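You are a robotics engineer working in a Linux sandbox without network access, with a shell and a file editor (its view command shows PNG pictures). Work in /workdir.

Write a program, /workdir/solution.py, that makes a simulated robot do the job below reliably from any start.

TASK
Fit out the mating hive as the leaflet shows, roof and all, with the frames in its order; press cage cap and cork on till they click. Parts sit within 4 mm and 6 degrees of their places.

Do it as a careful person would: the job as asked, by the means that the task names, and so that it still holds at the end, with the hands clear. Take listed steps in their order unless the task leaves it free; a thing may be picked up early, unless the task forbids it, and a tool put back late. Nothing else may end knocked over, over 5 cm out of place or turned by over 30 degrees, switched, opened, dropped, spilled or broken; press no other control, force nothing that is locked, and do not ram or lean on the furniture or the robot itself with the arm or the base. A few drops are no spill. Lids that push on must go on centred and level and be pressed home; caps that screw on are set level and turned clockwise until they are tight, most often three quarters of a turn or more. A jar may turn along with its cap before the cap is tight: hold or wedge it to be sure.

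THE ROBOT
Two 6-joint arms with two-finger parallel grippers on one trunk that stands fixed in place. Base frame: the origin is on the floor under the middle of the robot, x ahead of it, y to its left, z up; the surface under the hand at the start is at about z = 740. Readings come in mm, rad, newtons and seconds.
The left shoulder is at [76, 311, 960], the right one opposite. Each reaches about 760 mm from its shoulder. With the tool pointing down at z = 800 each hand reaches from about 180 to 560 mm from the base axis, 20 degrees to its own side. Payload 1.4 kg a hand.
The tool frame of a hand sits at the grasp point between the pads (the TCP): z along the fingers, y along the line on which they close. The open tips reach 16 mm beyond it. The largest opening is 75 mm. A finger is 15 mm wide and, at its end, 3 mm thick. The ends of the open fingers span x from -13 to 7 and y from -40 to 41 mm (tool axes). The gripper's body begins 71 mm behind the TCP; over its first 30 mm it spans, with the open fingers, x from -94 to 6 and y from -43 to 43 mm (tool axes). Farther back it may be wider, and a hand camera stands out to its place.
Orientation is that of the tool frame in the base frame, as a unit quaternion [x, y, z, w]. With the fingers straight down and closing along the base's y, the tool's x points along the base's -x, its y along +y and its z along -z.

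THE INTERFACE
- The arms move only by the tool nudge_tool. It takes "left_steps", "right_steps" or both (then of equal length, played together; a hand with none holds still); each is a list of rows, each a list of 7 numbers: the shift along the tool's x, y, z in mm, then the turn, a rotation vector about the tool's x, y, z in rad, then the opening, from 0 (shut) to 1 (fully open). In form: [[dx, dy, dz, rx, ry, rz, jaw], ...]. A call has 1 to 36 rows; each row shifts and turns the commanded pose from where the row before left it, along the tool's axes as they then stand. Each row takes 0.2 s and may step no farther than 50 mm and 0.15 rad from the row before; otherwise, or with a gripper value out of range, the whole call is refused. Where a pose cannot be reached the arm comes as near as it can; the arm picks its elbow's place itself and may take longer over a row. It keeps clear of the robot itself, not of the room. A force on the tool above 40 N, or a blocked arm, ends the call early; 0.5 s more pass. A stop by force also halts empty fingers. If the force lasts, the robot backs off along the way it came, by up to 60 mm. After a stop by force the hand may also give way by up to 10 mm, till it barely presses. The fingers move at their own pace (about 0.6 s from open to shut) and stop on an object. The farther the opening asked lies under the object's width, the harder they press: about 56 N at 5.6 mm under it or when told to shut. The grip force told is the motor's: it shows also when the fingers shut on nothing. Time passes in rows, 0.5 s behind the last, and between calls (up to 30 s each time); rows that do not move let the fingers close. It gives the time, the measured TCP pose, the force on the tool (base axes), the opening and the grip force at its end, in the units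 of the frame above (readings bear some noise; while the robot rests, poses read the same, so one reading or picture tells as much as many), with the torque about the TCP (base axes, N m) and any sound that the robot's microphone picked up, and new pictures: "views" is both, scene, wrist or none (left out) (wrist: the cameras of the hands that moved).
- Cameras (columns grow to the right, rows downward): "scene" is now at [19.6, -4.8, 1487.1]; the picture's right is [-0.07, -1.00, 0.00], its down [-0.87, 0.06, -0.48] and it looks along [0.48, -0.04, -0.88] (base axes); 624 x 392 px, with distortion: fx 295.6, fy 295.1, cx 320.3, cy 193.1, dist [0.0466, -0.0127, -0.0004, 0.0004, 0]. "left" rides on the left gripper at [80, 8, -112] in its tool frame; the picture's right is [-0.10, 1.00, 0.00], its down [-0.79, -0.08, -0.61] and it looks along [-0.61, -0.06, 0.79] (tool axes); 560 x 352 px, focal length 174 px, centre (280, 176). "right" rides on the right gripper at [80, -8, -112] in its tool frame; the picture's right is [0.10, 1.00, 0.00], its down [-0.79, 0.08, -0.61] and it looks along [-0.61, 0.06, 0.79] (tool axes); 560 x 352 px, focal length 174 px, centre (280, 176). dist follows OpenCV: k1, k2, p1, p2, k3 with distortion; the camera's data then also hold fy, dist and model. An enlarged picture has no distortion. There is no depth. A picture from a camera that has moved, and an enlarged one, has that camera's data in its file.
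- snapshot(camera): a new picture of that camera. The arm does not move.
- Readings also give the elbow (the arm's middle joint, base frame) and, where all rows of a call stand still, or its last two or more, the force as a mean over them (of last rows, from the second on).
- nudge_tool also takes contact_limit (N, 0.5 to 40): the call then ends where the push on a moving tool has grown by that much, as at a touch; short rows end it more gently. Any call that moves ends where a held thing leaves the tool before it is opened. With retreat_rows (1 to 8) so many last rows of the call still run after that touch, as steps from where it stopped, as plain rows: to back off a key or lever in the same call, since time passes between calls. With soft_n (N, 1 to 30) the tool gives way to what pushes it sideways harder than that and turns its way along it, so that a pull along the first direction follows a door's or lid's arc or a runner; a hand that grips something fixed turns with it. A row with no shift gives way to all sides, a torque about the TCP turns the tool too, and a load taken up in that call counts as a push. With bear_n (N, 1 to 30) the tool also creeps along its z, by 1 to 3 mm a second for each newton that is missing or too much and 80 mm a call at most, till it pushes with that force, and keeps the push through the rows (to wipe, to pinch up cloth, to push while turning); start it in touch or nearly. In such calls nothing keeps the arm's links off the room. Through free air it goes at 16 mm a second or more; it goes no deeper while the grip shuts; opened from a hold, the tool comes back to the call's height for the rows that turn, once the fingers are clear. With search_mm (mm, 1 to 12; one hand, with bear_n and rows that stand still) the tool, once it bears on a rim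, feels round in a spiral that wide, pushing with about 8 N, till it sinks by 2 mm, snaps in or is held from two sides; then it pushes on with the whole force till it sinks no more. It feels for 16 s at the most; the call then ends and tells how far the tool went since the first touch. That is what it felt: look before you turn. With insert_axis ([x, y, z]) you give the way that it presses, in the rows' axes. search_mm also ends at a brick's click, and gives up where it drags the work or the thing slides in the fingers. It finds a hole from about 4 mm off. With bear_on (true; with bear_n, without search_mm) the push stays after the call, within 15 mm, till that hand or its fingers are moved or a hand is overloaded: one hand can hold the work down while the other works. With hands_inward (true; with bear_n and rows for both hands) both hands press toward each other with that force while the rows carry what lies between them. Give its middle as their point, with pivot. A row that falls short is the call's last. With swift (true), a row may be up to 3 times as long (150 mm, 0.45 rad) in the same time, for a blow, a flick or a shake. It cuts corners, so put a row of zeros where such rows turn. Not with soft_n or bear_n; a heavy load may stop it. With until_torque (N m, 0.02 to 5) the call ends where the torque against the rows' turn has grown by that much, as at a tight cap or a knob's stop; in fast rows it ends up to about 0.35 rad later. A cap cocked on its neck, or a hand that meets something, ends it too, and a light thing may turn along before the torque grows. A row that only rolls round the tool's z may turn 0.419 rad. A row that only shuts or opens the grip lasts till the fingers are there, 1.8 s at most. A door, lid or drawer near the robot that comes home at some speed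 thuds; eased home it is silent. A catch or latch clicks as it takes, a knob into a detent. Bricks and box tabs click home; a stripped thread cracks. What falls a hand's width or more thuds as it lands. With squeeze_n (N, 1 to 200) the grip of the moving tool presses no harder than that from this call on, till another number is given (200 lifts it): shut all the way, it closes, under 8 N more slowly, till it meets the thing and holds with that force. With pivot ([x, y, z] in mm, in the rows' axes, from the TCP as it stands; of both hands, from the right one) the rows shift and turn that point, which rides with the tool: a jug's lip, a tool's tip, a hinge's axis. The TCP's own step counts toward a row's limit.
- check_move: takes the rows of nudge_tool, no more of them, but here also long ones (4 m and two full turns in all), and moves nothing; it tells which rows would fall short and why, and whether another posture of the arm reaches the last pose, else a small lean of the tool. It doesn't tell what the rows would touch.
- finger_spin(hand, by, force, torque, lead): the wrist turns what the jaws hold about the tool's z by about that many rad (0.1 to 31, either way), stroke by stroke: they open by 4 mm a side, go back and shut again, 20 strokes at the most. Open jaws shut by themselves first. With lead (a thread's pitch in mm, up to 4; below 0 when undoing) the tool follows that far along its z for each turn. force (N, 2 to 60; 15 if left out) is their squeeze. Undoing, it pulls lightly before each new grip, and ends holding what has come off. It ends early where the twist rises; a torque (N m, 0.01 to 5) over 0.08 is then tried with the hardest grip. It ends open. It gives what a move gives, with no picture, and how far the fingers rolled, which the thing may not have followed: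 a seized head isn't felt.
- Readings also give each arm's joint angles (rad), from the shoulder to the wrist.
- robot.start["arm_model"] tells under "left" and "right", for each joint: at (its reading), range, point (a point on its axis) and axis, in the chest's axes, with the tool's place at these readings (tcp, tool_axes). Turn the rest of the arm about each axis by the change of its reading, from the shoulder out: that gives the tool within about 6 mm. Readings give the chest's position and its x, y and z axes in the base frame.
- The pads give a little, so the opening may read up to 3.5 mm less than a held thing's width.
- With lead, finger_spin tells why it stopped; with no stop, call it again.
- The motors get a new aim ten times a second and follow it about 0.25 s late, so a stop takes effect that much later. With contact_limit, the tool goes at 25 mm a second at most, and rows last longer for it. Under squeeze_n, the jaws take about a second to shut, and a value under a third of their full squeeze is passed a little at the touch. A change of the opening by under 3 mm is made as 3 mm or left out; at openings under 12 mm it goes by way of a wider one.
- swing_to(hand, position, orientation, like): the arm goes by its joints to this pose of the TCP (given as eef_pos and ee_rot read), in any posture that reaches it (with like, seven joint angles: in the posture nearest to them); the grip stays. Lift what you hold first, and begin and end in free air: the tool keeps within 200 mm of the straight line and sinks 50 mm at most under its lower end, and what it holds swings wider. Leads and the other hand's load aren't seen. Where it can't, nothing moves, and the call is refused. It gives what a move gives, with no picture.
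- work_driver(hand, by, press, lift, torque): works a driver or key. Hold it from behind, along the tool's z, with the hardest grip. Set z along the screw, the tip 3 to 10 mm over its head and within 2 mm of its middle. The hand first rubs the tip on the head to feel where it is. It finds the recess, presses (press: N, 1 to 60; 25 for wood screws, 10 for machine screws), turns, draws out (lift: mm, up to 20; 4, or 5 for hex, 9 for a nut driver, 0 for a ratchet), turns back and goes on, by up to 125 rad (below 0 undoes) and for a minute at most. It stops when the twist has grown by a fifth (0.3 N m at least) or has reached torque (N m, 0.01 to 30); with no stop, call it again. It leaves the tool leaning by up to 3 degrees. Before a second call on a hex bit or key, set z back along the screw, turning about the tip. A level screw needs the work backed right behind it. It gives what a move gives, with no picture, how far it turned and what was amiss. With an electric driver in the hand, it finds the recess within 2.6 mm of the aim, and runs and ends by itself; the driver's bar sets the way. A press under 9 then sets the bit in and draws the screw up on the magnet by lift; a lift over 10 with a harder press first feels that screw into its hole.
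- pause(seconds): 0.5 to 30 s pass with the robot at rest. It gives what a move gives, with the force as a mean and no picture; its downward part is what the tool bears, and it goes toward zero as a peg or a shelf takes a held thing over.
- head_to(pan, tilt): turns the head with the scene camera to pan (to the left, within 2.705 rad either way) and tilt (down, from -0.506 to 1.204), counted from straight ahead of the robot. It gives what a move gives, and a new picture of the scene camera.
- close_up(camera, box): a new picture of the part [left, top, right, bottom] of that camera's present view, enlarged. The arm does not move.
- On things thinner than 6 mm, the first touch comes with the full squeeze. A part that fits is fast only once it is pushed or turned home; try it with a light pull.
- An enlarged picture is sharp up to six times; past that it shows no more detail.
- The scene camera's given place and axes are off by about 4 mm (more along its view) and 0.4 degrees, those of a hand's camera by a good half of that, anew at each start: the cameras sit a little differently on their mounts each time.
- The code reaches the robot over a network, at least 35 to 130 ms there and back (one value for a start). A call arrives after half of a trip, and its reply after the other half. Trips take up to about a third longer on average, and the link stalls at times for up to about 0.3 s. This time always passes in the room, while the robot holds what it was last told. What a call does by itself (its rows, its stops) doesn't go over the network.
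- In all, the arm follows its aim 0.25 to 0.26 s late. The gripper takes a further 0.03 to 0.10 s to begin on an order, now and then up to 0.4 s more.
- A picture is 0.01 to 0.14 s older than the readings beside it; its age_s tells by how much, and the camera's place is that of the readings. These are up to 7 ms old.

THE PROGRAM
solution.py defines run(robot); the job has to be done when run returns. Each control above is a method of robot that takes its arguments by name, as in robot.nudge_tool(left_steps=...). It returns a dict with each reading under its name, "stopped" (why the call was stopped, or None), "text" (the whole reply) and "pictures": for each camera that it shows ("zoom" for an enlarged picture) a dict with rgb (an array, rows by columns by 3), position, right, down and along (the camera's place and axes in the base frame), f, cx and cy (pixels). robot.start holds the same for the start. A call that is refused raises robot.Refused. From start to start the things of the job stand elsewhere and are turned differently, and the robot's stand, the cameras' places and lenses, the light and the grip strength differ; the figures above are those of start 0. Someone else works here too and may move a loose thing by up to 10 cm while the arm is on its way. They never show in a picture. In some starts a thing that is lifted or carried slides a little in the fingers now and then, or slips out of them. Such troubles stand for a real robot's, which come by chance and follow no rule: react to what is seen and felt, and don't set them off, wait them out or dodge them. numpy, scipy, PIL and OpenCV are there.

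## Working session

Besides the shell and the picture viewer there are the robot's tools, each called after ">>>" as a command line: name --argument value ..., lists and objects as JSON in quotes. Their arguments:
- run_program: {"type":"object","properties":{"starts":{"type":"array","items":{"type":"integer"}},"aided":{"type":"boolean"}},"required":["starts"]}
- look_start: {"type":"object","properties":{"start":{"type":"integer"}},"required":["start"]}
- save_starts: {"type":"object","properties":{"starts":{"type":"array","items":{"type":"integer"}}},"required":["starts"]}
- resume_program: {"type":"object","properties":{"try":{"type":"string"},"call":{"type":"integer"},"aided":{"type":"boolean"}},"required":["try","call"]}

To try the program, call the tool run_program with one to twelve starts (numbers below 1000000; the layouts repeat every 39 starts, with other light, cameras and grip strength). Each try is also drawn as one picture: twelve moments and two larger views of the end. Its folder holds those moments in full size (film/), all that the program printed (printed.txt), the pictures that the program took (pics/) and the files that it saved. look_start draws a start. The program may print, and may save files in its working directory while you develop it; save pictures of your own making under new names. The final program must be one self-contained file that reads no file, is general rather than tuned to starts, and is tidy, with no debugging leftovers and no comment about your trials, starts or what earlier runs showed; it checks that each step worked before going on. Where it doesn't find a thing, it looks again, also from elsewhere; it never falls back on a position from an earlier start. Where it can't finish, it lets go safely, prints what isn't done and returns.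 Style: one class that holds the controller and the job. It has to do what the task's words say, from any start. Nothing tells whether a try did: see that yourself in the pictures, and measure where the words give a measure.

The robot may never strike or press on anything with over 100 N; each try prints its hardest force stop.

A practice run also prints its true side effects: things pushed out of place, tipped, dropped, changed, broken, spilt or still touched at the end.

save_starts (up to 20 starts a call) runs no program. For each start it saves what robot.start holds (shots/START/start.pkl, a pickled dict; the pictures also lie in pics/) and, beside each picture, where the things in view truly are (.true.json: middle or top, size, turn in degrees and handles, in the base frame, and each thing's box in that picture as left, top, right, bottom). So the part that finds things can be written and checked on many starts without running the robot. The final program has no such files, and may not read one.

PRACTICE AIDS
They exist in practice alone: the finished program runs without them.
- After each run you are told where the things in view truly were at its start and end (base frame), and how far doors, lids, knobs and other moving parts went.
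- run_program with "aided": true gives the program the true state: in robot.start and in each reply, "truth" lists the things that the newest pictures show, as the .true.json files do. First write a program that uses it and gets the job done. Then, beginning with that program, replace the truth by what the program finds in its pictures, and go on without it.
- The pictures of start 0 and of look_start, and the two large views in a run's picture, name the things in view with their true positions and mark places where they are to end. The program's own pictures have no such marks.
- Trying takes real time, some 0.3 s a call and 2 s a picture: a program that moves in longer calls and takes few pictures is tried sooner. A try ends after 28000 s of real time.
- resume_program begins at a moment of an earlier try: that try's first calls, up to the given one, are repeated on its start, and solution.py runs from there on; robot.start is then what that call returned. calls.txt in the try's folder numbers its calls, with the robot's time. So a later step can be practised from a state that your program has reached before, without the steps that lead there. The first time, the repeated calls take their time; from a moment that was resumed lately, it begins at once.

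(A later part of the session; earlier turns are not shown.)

```bash
cd /workdir; cat src/68_control.py src/70_robot.py
```

```text
# ---------------------------------------------------------------- steering a soft arm
# An arm's error has 18 parts: each joint's fixed offset and passing drift, then its camera's shift and turn.

SLACK = np.array([0.25, 1.1, 0.9, 1.1, 0.8, 0.85]) * DEG  # how far friction holds each joint behind its aim
JUMP = np.array([0.1, 0.17, 0.2, 0.27, 0.13, 0.12]) * DEG  # how unevenly each joint slips
MOST_LEAD = 5 * DEG  # how far an aim may run ahead of a joint that is held back
STIFFNESS = np.array([80e3, 80e3, 80e3, 10e3, 10e3, 10e3])  # N mm a rad
DRIFT = 0.4 * DEG
ERROR_SPREADS = np.r_[np.array([1.0, 1.8, 2.0, 2.2, 2.0, 2.2]) * DEG, np.full(6, DRIFT), 2, 2, 2, np.full(3, 0.3 * DEG)]
JOINT_CHOICES = np.array(list(product((0, 1), repeat=6)), float)


def joints_of(reply, hand):
    q, side = reply[hand + "_joint angles"], SIDE[hand]
    return np.array([-side * q[0], q[1], q[3], q[4], side * (q[5] - np.pi / 2), -side * q[6]])


def new_arm(hand, start):
    q = joints_of(start, hand)
    usual = solve(hand, pose((400, 150 * SIDE[hand], 820), (0, np.pi, 0)))[0]
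    tip = np.c_[point_rates(hand, usual, forward(hand, usual)[:3, 3])[:3], np.zeros((3, 12))]
    return Record(hand=hand, q=q, aim=q, slack=SLACK, jump=JUMP, sag=np.zeros(6), jaw=FULL_OPENING, opening=FULL_OPENING,
                  mount=inverse(forward(hand, q)) @ camera_pose(start["pictures"][hand]), error=np.zeros(18),
                  doubt=np.linalg.inv(np.diag(ERROR_SPREADS ** -2.0) + tip.T @ tip / 7 ** 2), table=TABLE_TONE,
                  lens=view_of(start["pictures"][hand], pose()), parked=False, calibrated=False,
                  held=None, width=0.0, grip=None, first_grip=None, origin=None, way_out=[])


def offsets_of(arm):
    return arm.error[:6] + arm.error[6:12]


def tool_of(arm):
    return forward(arm.hand, arm.q + offsets_of(arm))


def eye_of(arm):
    return tool_of(arm) @ arm.mount @ pose(arm.error[12:15], arm.error[15:])


def note_posture(arm, q):
    """Takes new joint readings; the drift of a joint that has moved is no longer known."""
    kept = np.r_[np.ones(6), np.exp(-np.abs(q - arm.q) / 0.15), np.ones(6)]
    arm.q, arm.error = q, arm.error * kept
    arm.doubt = arm.doubt * np.outer(kept, kept) + np.diag((1 - kept ** 2) * DRIFT ** 2 + (0.015 * ERROR_SPREADS) ** 2)


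def eye_play(arm):
    """The twists by which a hand's camera may be off, and the arm's error that goes with each."""
    joints = joint_twists(arm.hand, arm.q + offsets_of(arm))
    rates = np.c_[joints, joints, freedoms(eye_of(arm), np.ones(6))]
    twists = np.linalg.cholesky(rates @ arm.doubt @ rates.T)
    return twists, np.linalg.solve(twists, rates @ arm.doubt).T


def point_rates(hand, q, point):
    """How each joint shifts a point that rides on the tool, and how it turns the tool."""
    twists = joint_twists(hand, q)
    return np.r_[twists[:3] + np.cross(twists[3:].T, point).T, twists[3:]]


def within_limits(aims, margin=0.012):
    return np.clip(aims, np.maximum(JOINT_LOW + margin, [-9, -9, ELBOW_CRANK + 0.1, -9, -9, -9]), JOINT_HIGH - margin)


def postures_for(arm, tools):
    """Postures that bring the TCP to the places of some poses, turned as near to them as the joints allow."""
    reached = tools
    for _ in range(5):
        reached = np.concatenate([reached[..., :3], tools[..., 3:]], -1)
        postures = within_limits(solve(arm.hand, reached)[0] - offsets_of(arm), 0.035) + offsets_of(arm)
        reached = forward(arm.hand, postures)
    misses = inverse(tools) @ reached
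    if np.linalg.norm(misses[:, :3, 3], axis=1).max() > 8 or np.linalg.norm(turn_of(misses), axis=1).max() > 14 * DEG:
        raise RuntimeError(f"the {arm.hand} arm doesn't reach")
    return postures


def rows_through(poses, jaw):
    """Rows for nudge_tool that lead through poses."""
    rows = []
    for start, end in zip(poses, poses[1:]):
        count = int(max(np.linalg.norm(end[:3, 3] - start[:3, 3]) / 48, np.linalg.norm(turn_of(inverse(start) @ end)) / 0.145))
        marks = between(start, end, np.linspace(0, 1, count + 2))
        steps = inverse(marks[:-1]) @ marks[1:]
        rows += np.c_[steps[:, :3, 3], turn_of(steps), np.full(count + 1, jaw / FULL_OPENING)].tolist()
    return rows


def paced(hand, path, speed):
    """A posture for each row along a path, at a speed in mm a row, easing in and out."""
    lengths = np.r_[0, np.cumsum(span(hand, path[:-1], path[1:]) + 1e-6)]
    tools = forward(hand, path)
    travel = max(np.linalg.norm(np.diff(tools[:, :3, 3], axis=0), axis=1).sum(), 0.6 * lengths[-1])
    count = int(travel / speed) + 2
    strides = np.minimum(np.arange(count) + 0.8, np.arange(count)[::-1] + 0.5).clip(max=2.5)
    marks = np.cumsum(strides) / strides.sum() * lengths[-1]
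    return np.array([np.interp(marks, lengths, angles) for angles in path.T]).T


def aims_for(arm, path):
    """Aims that run ahead of a path by as much as friction holds the joints back; and how each joint ends."""
    reached, senses = arm.q, [np.zeros(6)]
    for q in path:
        moved = np.abs(q - reached) > 0.0014
        senses.append(np.where(moved, np.sign(q - reached), senses[-1]))
        reached = np.where(moved, q, reached)
    senses = np.array(senses[1:] + senses[-1:])
    leads = np.where(senses == 0, 0.6 * (arm.aim - arm.q - arm.sag), senses * arm.slack)
    leads[0] *= 0.75
    return np.r_[[arm.q], path] + arm.sag + leads, senses[-1]


def give(hand, q, wrench):
    """How far the aim must lie beyond a posture for the tool to exert a wrench."""
    return wrench @ joint_twists(hand, q) / STIFFNESS


def no_loads(tools):
    return np.zeros((len(tools), 6))


def clicked(heard):
    return "snap" in heard or "click" in heard


def correction(arm, goal, point, weights):
    """The weighted miss of a point on the tool, and the turns and the aim that mend it with the joints that suit best."""
    at = tool_of(arm)
    miss = weights @ np.r_[carry(goal, point) - carry(at, point), turn_of(goal @ inverse(at))]
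    rates = weights @ point_rates(arm.hand, arm.q + offsets_of(arm), carry(at, point))
    chosen = rates * JOINT_CHOICES[:, None]
    turns = np.linalg.solve(np.swapaxes(chosen, 1, 2) @ chosen + 60 * np.eye(6), (miss @ chosen)[..., None])[..., 0]
    senses, lead = np.sign(turns), (arm.aim - arm.q - arm.sag).clip(-MOST_LEAD, MOST_LEAD)
    leads = np.where(senses == 0, 0.6 * lead, np.where(lead * senses > 0.6 * arm.slack, lead, 0.7 * senses * arm.slack))
    aims = arm.q + turns + arm.sag + leads
    possible = turns + (within_limits(aims) - aims) * JOINT_CHOICES
    left = ((miss - possible @ rates.T) ** 2).sum(1) + 0.5 * JOINT_CHOICES @ ((rates * arm.jump) ** 2).sum(0)
    best = 1 + left[1:].argmin()
    return Record(miss=np.linalg.norm(miss), turns=turns[best], aim=aims[best])


def miss_weights(axis, along, radius):
    """Weights for a miss: less along an axis than across it, and a turn counts by how far it moves a radius."""
    weights = np.diag([1.0, 1, 1, radius, radius, radius])
    weights[:3, :3] -= (1 - along) * np.outer(axis, axis)
    return weights


# ---------------------------------------------------------------- the controller and the job

PARKING = {hand: pose((130, 560 * side, 1000), (0, np.pi, 0)) for hand, side in SIDE.items()}
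OVERVIEW = np.array([(300, 640, TABLE), (300, -660, TABLE), (190, 0, TABLE), (800, 0, TABLE + 90)])
TABLE_SPOTS = np.array(list(product(np.arange(230, 830, 25), np.arange(-575.0, 576, 25))))
LARGE = ("box", "roof", "crown board", "leaflet", "foundation frame", "honey frame", "brood frame", "second brood frame",
         "rack", "feeder", "parts block")
SMALL = ("cap", "cork", "landing board", "float", "cage", "guard")
FAIR_STEREO = 0.3
DITHERS = np.array([(0, 0), (-1.6, 0.6), (1.2, -1.1), (-2, -1.3)])  # shifts of the aim along the camera's sight and across it
PARTS = ("box", *(part.name for part in STEPS))
TROUBLES = (RuntimeError, LookupError, ValueError)  # a step has gone wrong, or a plan has nothing to choose from
KINDS = {name: name for name in LARGE + SMALL} | {part.name: part.kind for part in STEPS}


class HiveFitter:
    """Keeps track of the arms and of the things on the table, and fits out the hive.

    A move that goes wrong raises RuntimeError; the job then frees its hands, looks again and plans anew.
    """

    def __init__(self, robot):
        self.robot = robot
        self.arms = {hand: new_arm(hand, robot.start) for hand in HANDS}
        self.head = None
        self.things = {}
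        self.lost = {}
        self.ground = None
        self.at_hand = None
        self.cleared = []
        self.doubted = set()
        self.vacated = {}
        self.poor_stands = []
        self.rack_home = None
        self.clicked = set()
        self.heard = ""
        self.dice = np.random.default_rng(0)
        grasps_of.cache_clear()
        strokes_of.cache_clear()

    def obstacles(self, *but):
        """The known things but for some, and what has been fitted on those."""
        names = {rider.name for thing in but if thing for rider in self.riders(thing)}
        return [thing for thing in self.things.values() if thing.name not in names]

    def riders(self, base):
        """A thing and all that has been fitted on it."""
        return [base] + [rider for thing in self.things.values() if thing.base == base.name for rider in self.riders(thing)]

    def shift(self, thing, at):
        change = at @ inverse(thing.at)
        for rider in self.riders(thing):
            rider.at = change @ rider.at

    def follow(self, arm, grip):
        if arm.held:
            self.shift(arm.held, tool_of(arm) @ grip)

    def forget(self, thing):
        """Drops what was known of a thing; the arms keep off the place where it was last till it is found."""
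        for rider in self.riders(thing):
            del self.things[rider.name]
            self.lost[rider.name] = heap_of(rider, self.obstacles())
            self.clicked.discard(rider.name)

    # ------------------------------------------------------------ moving

    def order(self, control, **arguments):
        """Calls one of the robot's controls and takes in the readings."""
        try:
            reply = getattr(self.robot, control)(**arguments)
        except self.robot.Refused as refusal:
            raise RuntimeError(f"{control} was refused: {refusal}") from refusal
        for hand, arm in self.arms.items():
            if hand + "_opening" in reply:
                note_posture(arm, joints_of(reply, hand))
                arm.opening = reply[hand + "_opening"]
                self.follow(arm, arm.grip)
        self.heard += "".join(line for line in reply.get("text", "").splitlines() if line.startswith("heard"))
        return reply

    def swing(self, arm, aim):
        at = forward(arm.hand, aim)
        self.order("swing_to", hand=arm.hand, position=at[:3, 3].tolist(),
                   orientation=Rotation.from_matrix(at[:3, :3]).as_quat().tolist())
        arm.aim = aim

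    def relax(self, arm):
        """Sets an arm's aim to where it is, so that it presses on nothing."""
        self.swing(arm, within_limits(arm.q + arm.sag))

    def nudge(self, arm, aims, **options):
        aims = within_limits(aims)
        rows = rows_through(forward(arm.hand, np.r_[[arm.aim], aims]), arm.jaw)
        arm.aim, arm.parked = aims[-1], False
        for first in range(0, len(rows), 36):
            reply = self.order("nudge_tool", **{arm.hand + "_steps": rows[first:first + 36]}, **options)
            if reply["stopped"] or "out of reach" in reply["text"]:
                arm.aim = arm.q
                self.relax(arm)
                raise RuntimeError(f"the {arm.hand} arm was {reply['stopped'] or 'short of its aim'}")

    def drive(self, arm, path, speed, loads=None):
        """Leads an arm along postures. loads gives the wrenches for tool poses in touch; in free air it learns its lag."""
        start = arm.q
        path = paced(arm.hand, np.r_[[start], path - offsets_of(arm)], speed)
        aims, senses = aims_for(arm, path)
        if loads:
            path = np.r_[[start], path] + offsets_of(arm)
            aims += [give(arm.hand, q, wrench) for q, wrench in zip(path, loads(forward(arm.hand, path)))]
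        self.nudge(arm, aims)
        if not loads:
            if span(arm.hand, arm.q, path[-1]) > 45 + 35 * bool(arm.held):
                self.relax(arm)
                raise RuntimeError(f"the {arm.hand} arm is held back")
            lag = (arm.aim - arm.q - arm.sag - senses * arm.slack) * (senses * (arm.q - start) > 0.03)
            arm.slack = (arm.slack + 0.1 * senses * lag).clip(0.5 * SLACK, 2 * SLACK)
            arm.sag = arm.sag + (0.5 if arm.held else 0.1) * lag

    def glide(self, arm, poses, speed=12, loads=None):
        """Leads the tool in straight lines through poses."""
        corners = [tool_of(arm), *poses]
        line = np.concatenate([between(a, b, np.linspace(0, 1, 7)[1:]) for a, b in zip(corners, corners[1:])])
        self.drive(arm, postures_for(arm, line), speed, loads)

    def settle(self, arm, goal, point, weights, within, tries=5):
        """Corrects the arm till a point on the tool is where the goal would put it."""
        for _ in range(tries):
            start, mend = arm.q, correction(arm, goal, point, weights)
            if mend.miss < within:
                return
            self.nudge(arm, [(arm.aim + mend.aim) / 2, mend.aim])
            moved = (arm.q - start) * np.sign(mend.turns)
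            arm.jump = np.where(moved > 0.001, np.maximum(JUMP, (arm.jump + moved - np.abs(mend.turns)) / 2), arm.jump)

    def clearance(self, arm, postures):
        """How far an arm and its load would stay, in each of some postures, from all that they must keep off."""
        own, tools = hand_balls(arm.hand, max(arm.opening, arm.jaw)), forward(arm.hand, postures)
        as_read = off_robot(carry_balls(forward(arm.hand, postures - offsets_of(arm)), own))
        if arm.held:
            own = np.r_[own, carry_balls(arm.grip, filling(arm.held.kind))]
        balls = np.concatenate([carry_balls(tools, own), arm_balls(arm.hand, postures)[..., 3:, :]], -2)
        margins = [gaps(balls, [*self.obstacles(arm.held), *self.lost.values()]).min(-1), over_table(balls),
                   off_robot(balls), as_read, (780 - np.abs(balls[..., 1]) - balls[..., 3]).min(-1)]
        if arm.held:
            margins.append(-10 - off_table(carry(tools @ arm.grip, [arm.held.shape.middle]), self.ground))
        return np.min(margins, axis=0)

    def travel(self, arm, goal, opening=None):
        """Takes the tool through free air to a pose, the other arm out of its way."""
        if goal is not PARKING[arm.hand]:
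            self.park(self.arms[OTHER[arm.hand]])
        arm.jaw = arm.jaw if opening is None else min(opening, FULL_OPENING)
        end, clearance = postures_for(arm, goal[None])[0], partial(self.clearance, arm)
        for _ in range(3):
            path = find_path(arm.hand, arm.q + offsets_of(arm), end, clearance, self.dice)
            if path is not None:
                return self.thread(arm, np.concatenate([np.linspace(a, b, 13)[1:] for a, b in zip(path, path[1:])]))
            if not self.edge_away(arm):
                break
        raise RuntimeError(f"the {arm.hand} arm finds no way")

    def thread(self, arm, path):
        """Leads an arm along a path; before a narrow end it looks where it truly is, and slows down."""
        margins, speed = self.clearance(arm, path), 26 if arm.held else 34
        roomy = np.flatnonzero(margins > 18)
        if margins[-1] < 10 and len(roomy):
            self.drive(arm, path[:roomy[-1] + 1], speed)
            self.look(arm)
            path, speed = path[roomy[-1] + 1:], 12
        self.drive(arm, path, speed)

    def edge_away(self, arm):
        """Moves an arm a little, to where it has more room; tells whether there is such a place."""
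        start = arm.q + offsets_of(arm)
        nearby = within_limits(arm.q + 0.05 * self.dice.normal(size=(500, 6)), 0.05) + offsets_of(arm)
        margins = self.clearance(arm, np.linspace(start, nearby, 4))
        best = margins.sum(0).argmax()
        if margins[-1, best] < margins[0, best] + 2:
            return False
        self.drive(arm, nearby[[best]], 6, no_loads)
        return True

    def park(self, arm):
        if not arm.parked:
            self.travel(arm, PARKING[arm.hand])
            arm.parked = True

    def set_jaws(self, arm, opening):
        arm.jaw = min(opening, FULL_OPENING)
        self.nudge(arm, [arm.aim] * 2)
```

```bash
cd /workdir; cat src/72_look.py src/75_handle.py
```

```text
    # ------------------------------------------------------------ looking

    def blind_balls(self):
        return np.concatenate([np.r_[carry_balls(tool_of(arm), hand_balls(hand, arm.opening)) + [0, 0, 0, 2],
                                     arm_balls(hand, arm.q + offsets_of(arm)) + [0, 0, 0, 12]]
                               for hand, arm in self.arms.items()])

    def hand_view(self, arm, focus=None):
        """A picture from a hand, enlarged around some points if they are given."""
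        arm.lens.at = eye_of(arm)
        if focus is None:
            picture = self.order("snapshot", camera=arm.hand)["pictures"][arm.hand]
        else:
            picture = self.order("close_up", camera=arm.hand, box=box_around(arm.lens, focus, 1.5, 3.2))["pictures"]["zoom"]
        view = view_of(picture, eye_of(arm), self.blind_balls())
        view.table = arm.table = balance(view, arm.table)
        view.play, view.errors = eye_play(arm)
        return view

    def head_view(self, focus):
        """A picture from the head, enlarged around some points."""
        picture = self.order("close_up", camera="scene", box=box_around(self.head, focus, 2, 6))["pictures"]["zoom"]
        view = view_of(picture, self.head.at, self.blind_balls())
        view.table = balance(view, self.head.table)
        view.play = freedoms(view.at, [3, 3, 2, 0.15 * DEG, 0.15 * DEG, 0.15 * DEG])
        return view

    def stereo(self, arm, tool):
        """How well (0 to 1) the head would tell the place of a hand's load along the sight of that hand's camera."""
        points = carry(tool @ arm.grip, arm.held.shape.edges[:, :2].mean(1))
        blind = np.r_[carry_balls(tool, hand_balls(arm.hand, arm.opening)),
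                      arm_balls(arm.hand, solve(arm.hand, tool)[0]) + [0, 0, 0, 12]]
        share = visible(Record(**{**vars(self.head), "blind": blind}), self.obstacles(arm.held), points).mean()
        return share * np.linalg.norm(np.cross(unit(points.mean(0) - self.head.at[:3, 3]), tool[:3, :3] @ CAMERA_SIGHT))

    def show(self, arm, near, base):
        """Holds a load where the head sees it well, not far from a tool pose, and looks at it together with a base."""
        middle, marks = carry(near @ arm.grip, arm.held.shape.middle), carry(base.at, base.shape.edges[:, :2].mean(1))
        tools = (pose(middle + self.dice.uniform((-70, -70, 0), (70, 70, 90), (1500, 3)))
                 @ spin(Z, self.dice.uniform(-1.8, 1.8, 1500)) @ pose(turn=0.3 * self.dice.normal(size=(1500, 3)))
                 @ pose(-middle) @ near)
        postures, room = solve(arm.hand, tools)

        def merit(k):
            shown = in_sight(Record(**{**vars(arm.lens), "at": tools[k] @ arm.mount}), marks).mean()
            detour = span(arm.hand, postures[k], solve(arm.hand, near)[0])
            return self.stereo(arm, tools[k]).clip(max=0.6) + 0.5 * min(shown, 0.8) - detour / 2500

        some = np.flatnonzero(room > 0.15)[:400]
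        some = some[self.clearance(arm, postures[some]) > 22][:150] if len(some) else some
        if len(some):
            self.travel(arm, tools[max(some, key=merit)])
            self.sight(arm, base, with_head=True)

    def showing(self, views):
        """The things of which the views should show something, the sharpest first."""
        things, finest = [thing for thing in self.obstacles() if thing.kind != "leaflet"], {}
        marks = [carry(thing.at, thing.shape.edges[:, :2].mean(1)) for thing in things]
        points, owners = np.concatenate(marks), np.repeat(np.arange(len(things)), list(map(len, marks)))
        for view in views:
            grain = np.linalg.norm(points - view.at[:3, 3], axis=1) / view.f
            for k in np.flatnonzero(visible(view, things, points) & (grain < 2.5)):
                finest[owners[k]] = min(finest.get(owners[k], np.inf), grain[k])
        return [things[number] for number in sorted(finest, key=finest.get)]

    def match(self, views, wanted, carrier, unsure, loose, width, depth):
        """Fits the views' cameras and the wanted things to each other; the first view is the carrier's.

        An unsure thing may have slid, and if loose it may also be tilted or raised. The carrier's load may have slid
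        in the fingers, along its camera's sight by depth. width widens all that. What the views don't bear out stays as it was known.
        """
        held = carrier and carrier.held
        load = self.riders(held) if held else []
        play = [([view, *load * (view is views[0])], view.play) for view in views]
        for thing in wanted:
            radius, slides = np.linalg.norm(thing.shape.half), not thing.base or thing.kind == "crown board"
            if thing is held:
                along_sight = tool_of(carrier) @ frame_of((0, 0, 0), Y, CAMERA_SIGHT)
                twists = width * freedoms(along_sight, [2.5, 1.2, depth, 1.5 * DEG, 4 * DEG, 1.5 * DEG])
            elif thing is unsure and loose:
                twists = in_the_air(thing, 2.5 * width, width * min(2.5 / radius, 0.06))[1]
            else:
                spread = (1 + 1.5 * slides) * width if thing is unsure else 0.4 + 0.4 * slides + slides * bool(thing.base)
                twists = on_table(thing, spread, spread / radius)[1]
            play.append((self.riders(thing), twists))
        before = [thing.at for thing in wanted]
        result = fit(views, self.obstacles(), wanted, play)
        for thing, at in zip(wanted, before):
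            if support(result, thing) < 0.2 and not thing.base:
                self.shift(thing, at)
        return result

    def interpret(self, views, carrier=None, unsure=None, loose=False, guesses=(), depth=2.5):
        """Matches views in several ways, each from what was known, and keeps the best fit.

        guesses are other poses from which the unsure thing may have slid; they are given the benefit of the doubt.
        """
        chief = [thing for thing in (carrier and carrier.held, unsure) if thing]
        wanted = chief + [thing for thing in self.showing(views) if not among(thing, chief)][:8]
        members = [*views, *self.obstacles()]
        known, best = [member.at for member in members], None
        for guess, width in (*[(guess, 1) for guess in guesses], (None, 1), (None, 3)):
            if width > 1 and best.merit > WELL_BORNE + 0.03:
                break
            for member, at in zip(members, known):
                member.at = at
            if guess is not None:
                self.shift(unsure, guess)
            if carrier:
                self.follow(carrier, carrier.first_grip)
            result = self.match(views, wanted, carrier, unsure, loose and guess is None, width, depth)
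            result.merit = np.mean([support(result, thing) for thing in chief] or [support(result)]) + 0.04 * (guess is not None)
            if not best or result.merit > best.merit + 0.03:
                best, best.views, best.poses = result, views, [member.at for member in members]
        for member, at in zip(members, best.poses):
            member.at = at
        return best

    def look(self, arm, focus=None, with_head=False, **doubts):
        """Takes a picture from a hand and learns from it where the hand, its load and the things around are; gives the fit."""
        views = [self.hand_view(arm, focus)]
        if with_head:
            shown = [corners_of(thing) for thing in (arm.held, doubts.get("unsure")) if thing]
            views.append(self.head_view(np.concatenate(shown)))
        gauged = arm.held and with_head and self.stereo(arm, tool_of(arm)) > FAIR_STEREO
        result = self.interpret(views, arm, depth=0.5 if arm.held and is_small(arm.held) and not gauged else 2.5, **doubts)
        if support(result) > 0.2:
            errors, arm.calibrated = views[0].errors, True
            arm.error = arm.error + errors @ result.amounts[:6]
            arm.doubt = arm.doubt - 0.9 * errors @ (np.eye(6) - result.covariance[:6, :6]) @ errors.T
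        if arm.held:
            if support(result, arm.held) > 0.25:
                arm.grip = inverse(tool_of(arm)) @ arm.held.at
            if mismatch(arm.held.kind, arm.grip, arm.first_grip) > 8 or gauged and support(result, arm.held) > 0.33:
                arm.first_grip = arm.grip
            self.follow(arm, arm.grip)
        return result

    def sight(self, arm, thing, **options):
        """Looks at a thing that the hand is about to work on; it may have been moved meanwhile."""
        before = thing.at
        result = self.look(arm, unsure=thing, loose=not thing.base and not lies_firmly(thing), **options)
        if support(result, thing) < WELL_BORNE and not thing.base:
            views = [self.hand_view(arm, around(thing.at, 130)), self.head_view(around(thing.at, 170))]
            shown = max(self.refind(thing, views, 125), support(result, thing) - 0.05)
            if shown < 0.22 and proof(views, self.obstacles(), thing).share > 0.3 and thing.kind != "box":
                self.forget(thing)
                raise RuntimeError(f"the {thing.name} is gone")
        if mismatch(thing.kind, thing.at, before) > 22:
            raise RuntimeError(f"the {thing.name} isn't where it was")

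    def refind(self, thing, views, reach):
        """Searches views for a thing that has slid from its known place; gives how well its pose is then borne out."""
        others, centre = self.obstacles(thing), pose(middle_of(thing) * [1, 1, 0])
        rest = spin(Z, -heading(thing.at)) @ inverse(centre) @ thing.at
        shown, known = proof(views, self.obstacles(), thing), tried(views, others, thing.kind, thing.at, on_table, DEG)
        known = max(credit(shown), credit(known.proof) if known else 0)
        found = search(views, others, thing.kind, [rest], centre[:2, 3], (reach, reach))
        if found and credit(found.proof) > max(known + 0.08, 0.35 if shown.share > 0.25 else SURE + 0.05):
            self.shift(thing, nearest(thing.kind, found.at, thing.at))
            return credit(found.proof)
        return known

    def face(self, points, needs, arms):
        """Brings the best of some hands to where its camera shows the neediest points; gives that arm."""
        options = [choose_viewpoint(arm, points, needs, self.obstacles(), self.lost.values(), self.dice) for arm in arms]
        best = max(options, key=lambda option: option.merit)
        self.travel(best.arm, best.tool)
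        return best.arm

    # ------------------------------------------------------------ taking and putting

    def reach_in(self, arm, goal, weights):
        """Brings the open fingers straight to a pose; where they meet something, draws them back. Tells whether they got there."""
        self.settle(arm, goal @ BACKING[2], 8 * Z, weights, 1.6, 4)
        for back in (22, 11, 0):
            target = goal @ pose(-back * Z)
            self.glide(arm, [target], 6, no_loads)
            if (inverse(target) @ tool_of(arm))[2, 3] < -7:
                self.relax(arm)
                self.glide(arm, [tool_of(arm) @ pose((back - 26) * Z)], 6, no_loads)
                return False
            if back > 20:
                self.settle(arm, target, 8 * Z, weights, 2, 2)
        return True

    def pinch(self, thing, move):
        """Brings the fingers round a thing and shuts them."""
        arm, self.at_hand = self.arms[move.hand], (grasps_of(thing.kind), move.tool)
        self.travel(arm, thing.at @ move.tool @ BACKING[-1], move.openings[0])
        self.sight(arm, thing)
        weights = miss_weights((thing.at @ move.tool)[:3, 2], 0.7, 25)
        self.glide(arm, [thing.at @ move.tool @ BACKING[2]])
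        self.settle(arm, thing.at @ move.tool @ BACKING[2], 8 * Z, weights, 2.5, 2)
        for _ in range(3):
            self.sight(arm, thing, focus=around(thing.at @ move.tool, 45))
            goal = thing.at @ move.tool
            if self.reach_in(arm, roomiest(goal, arm.hand, arm.jaw, self.obstacles()), weights):
                break
        else:
            raise RuntimeError(f"the fingers meet something by the {thing.name}")
        self.settle(arm, goal, 8 * Z, weights, 1.6, 3)
        self.set_jaws(arm, 0)
        if abs(arm.opening - move.width + 1) > min(3.5, move.width / 2 + 0.5):
            raise RuntimeError(f"the {thing.name} isn't between the fingers")
        return arm

    def take(self, thing, move):
        """Grasps a thing and lifts it clear."""
        arm = self.pinch(thing, move)
        off = inverse(tool_of(arm)) @ thing.at @ move.tool
        thing.base = None
        arm.held, arm.width, arm.origin, arm.way_out = thing, arm.opening, move, []
        arm.grip = arm.first_grip = pose(off[:3, 3] * [1, 0, 1], turn_of(off) * Y) @ inverse(move.tool)
        if len(move.leave) > 1:
            self.glide(arm, pose(move.leave[1:, :3, 3] - move.leave[0, :3, 3]) @ tool_of(arm))
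        return arm

    def let_go(self, arm, opening):
        """Opens the fingers and draws them back."""
        self.relax(arm)
        arm.held = None
        self.set_jaws(arm, opening)
        arm.sag, arm.jump = np.zeros(6), JUMP
        back = tool_of(arm) @ BACKING
        balls = carry_balls(back, hand_balls(arm.hand, arm.opening))
        margins = np.min([gaps(balls, self.obstacles(), 2.0).min(1), off_robot(balls) - 8, over_table(balls)], axis=0)
        free = np.minimum.accumulate((solve(arm.hand, back)[1] > -0.03) & (margins > margins[0] - 3))
        if free[1]:
            self.glide(arm, back[free][1:])

    def feed(self, arm, at, point, lag=5.5):
        """Brings the held thing to a pose, in short strides at first; gives how far a point of it has stayed behind."""
        goal, point = at @ inverse(arm.grip), carry(arm.grip, point)
        way = carry(goal, point) - carry(tool_of(arm), point)
        length, weights = np.linalg.norm(way), miss_weights(Z, 1, max(np.linalg.norm(arm.held.shape.half), 40))

        def behind(target):
            return (carry(target, point) - carry(tool_of(arm), point)) @ unit(way)

        for done in [*(done for done in (3, 6, 9, 12) if done < length - 2), length]:
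            target = pose((done - length) * unit(way)) @ goal
            if behind(target) > 14:
                self.glide(arm, [pose(-4 * unit(way)) @ target], 8, no_loads)
            for _ in range(2 * int(behind(target) < 16)):
                self.nudge(arm, np.linspace(arm.aim, correction(arm, target, point, weights).aim, 3)[1:])
                if behind(target) < lag - 1.3:
                    break
            else:
                break
        return behind(goal)

    def press(self, arm, force, till_click):
        """Pushes with the fingers, harder and harder up to a force; not if they slide on what they hold."""
        start, postures, height = arm.aim, arm.q + offsets_of(arm), tool_of(arm)[2, 3]
        for newtons in np.arange(np.linalg.norm(force), 0, -6)[::-1]:
            if till_click and (clicked(self.heard) or arm.held and height - tool_of(arm)[2, 3] > 6):
                break
            aim = start + give(arm.hand, postures, wrench_at(tool_of(arm)[:3, 3], newtons * unit(force)))
            try:
                self.nudge(arm, [(arm.aim + aim) / 2, aim, aim])
            except RuntimeError:
                break

    def click_home(self, arm, part):
        """Presses on the top of a part that hasn't clicked yet, with the shut fingers."""
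        if not clicked(self.heard):
            self.set_jaws(arm, 0)
            tool, base = tool_of(arm), self.things[part.base]
            tip = np.array([np.clip(-45 * tool[2, 0], -4.5, 4.5), 0, 15.5])
            for height in (25, 12, 9):
                top = carry(base.at @ part.seat, 2 * SHAPES[part.kind].middle)
                goal = pose(top + height * Z - carry(tool, tip)) @ tool
                self.glide(arm, [goal], 8)
                self.settle(arm, goal, tip, miss_weights(Z, 0.5, 10), 1.5, 3)
                if height > 10:
                    self.look(arm, unsure=base)
            self.glide(arm, [pose(-9 * Z) @ goal], 4, no_loads)
            self.press(arm, -36 * Z, True)
            self.relax(arm)
            self.glide(arm, [pose(30 * Z) @ goal])
        if not clicked(self.heard):
            raise RuntimeError(f"the {part.name} doesn't click")
        self.clicked.add(part.name)

    def set_down(self, arm, way, opening):
        """Puts the held thing on the table, or back where it was."""
        thing = arm.held
        self.travel(arm, way[-1] @ inverse(arm.grip))
        for attempt in range(3):
            if attempt:
                self.relax(arm)
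                self.glide(arm, [way[-1] @ inverse(arm.grip)], 8, no_loads)
            self.look(arm, with_head=bool(attempt))
            self.settle(arm, way[-1] @ inverse(arm.grip), carry(arm.grip, thing.shape.middle), miss_weights(Z, 0.3, 60), 2.5, 3)
            if self.feed(arm, pose(-2.5 * Z) @ way[0], thing.shape.middle) < 11:
                break
        self.let_go(arm, opening)
        thing.at = pose((middle_of(thing) - carry(way[0], thing.shape.middle)) * [1, 1, 0]) @ way[0]
        self.sight(arm, thing)

    def line_up(self, arm, target, at, point, weights, within):
        """Looks and corrects till a point of the held thing stays where a pose in a target's axes wants it."""
        for turn in range(4):
            goal, tip = target.at @ at @ inverse(arm.grip), carry(arm.grip, point)
            if turn and correction(arm, goal, tip, weights).miss < 1.3 * within:
                break
            self.settle(arm, goal, tip, weights, within if turn else 2.5)
            if turn < 3:
                focus = np.r_[corners_of(arm.held), around(arm.held.at @ pose(point), 40)]
                self.look(arm, focus, with_head=True, unsure=target)

    def insert(self, arm, part, way, gates, engaged):
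        """Brings the held part in along its way (in its base's axes); where it catches, it is drawn back and aimed anew."""
        thing, base, radius = arm.held, self.things[part.base], np.linalg.norm(arm.held.shape.half[:2])
        outward = base.at[:3, :3] @ part.outward
        sideways = unit(np.cross(base.at[:3, :3].T @ tool_of(arm)[:3, :3] @ CAMERA_SIGHT, part.outward))
        dithers = pose(DITHERS @ [np.cross(part.outward, sideways), sideways])
        weights, home = miss_weights(outward, 0.4, max(radius, 15)), np.allclose(way[0, :3, 3], part.seat[:3, 3], atol=1)
        self.heard, arm.way_out = "", base.at @ way
        for gate in sorted(gates, reverse=True):
            point, beyond = gates[gate], max([other for other in gates if other < gate], default=0)
            target = self.things[part.guide] if part.guide and beyond else base
            marks = way if target is base else inverse(SEATS[target.name]) @ way
            for attempt, dither in enumerate(dithers):
                if attempt:
                    depth = (carry(target.at @ marks[gate], point) - carry(thing.at, point)) @ outward
                    self.relax(arm)
                    self.glide(arm, [pose(depth * outward) @ tool_of(arm)], 8, no_loads)
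                elif engaged:
                    squared = base.at @ way[0]
                    squared[:3, 3] += carry(thing.at, point) - carry(squared, point)
                    self.glide(arm, [squared @ inverse(arm.grip)], 4, no_loads)
                elif gate == max(gates):
                    self.glide(arm, [target.at @ marks[gate] @ inverse(arm.grip)], 8, no_loads)
                if attempt or not engaged:
                    self.line_up(arm, target, dither @ marks[gate], point, weights, 1.5 if radius > 120 or beyond else 1.0)
                    if gate > beyond + 1:
                        self.glide(arm, target.at @ dither @ marks[gate - 1:beyond:-1] @ inverse(arm.grip), 3, no_loads)
                end = marks[beyond] if beyond else pose(-1.5 * part.outward) @ dither @ marks[0]
                if self.feed(arm, target.at @ end, point, part.lag) < max(part.lag, home * (not beyond) * part.depth / 4):
                    break
            else:
                raise RuntimeError(f"the {thing.name} doesn't go in")
        if home:
            self.press(arm, -part.push * outward, part.push == CLICKING_PUSH)
        if part.centred:
            box = self.things["box"]
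            true_base = nearest(base.kind, SEATS.get(part.base, pose()), inverse(box.at) @ base.at)
            self.line_up(arm, box, true_base @ way[0], 0 * Z, miss_weights(Z, 0, radius), 1.2)
```

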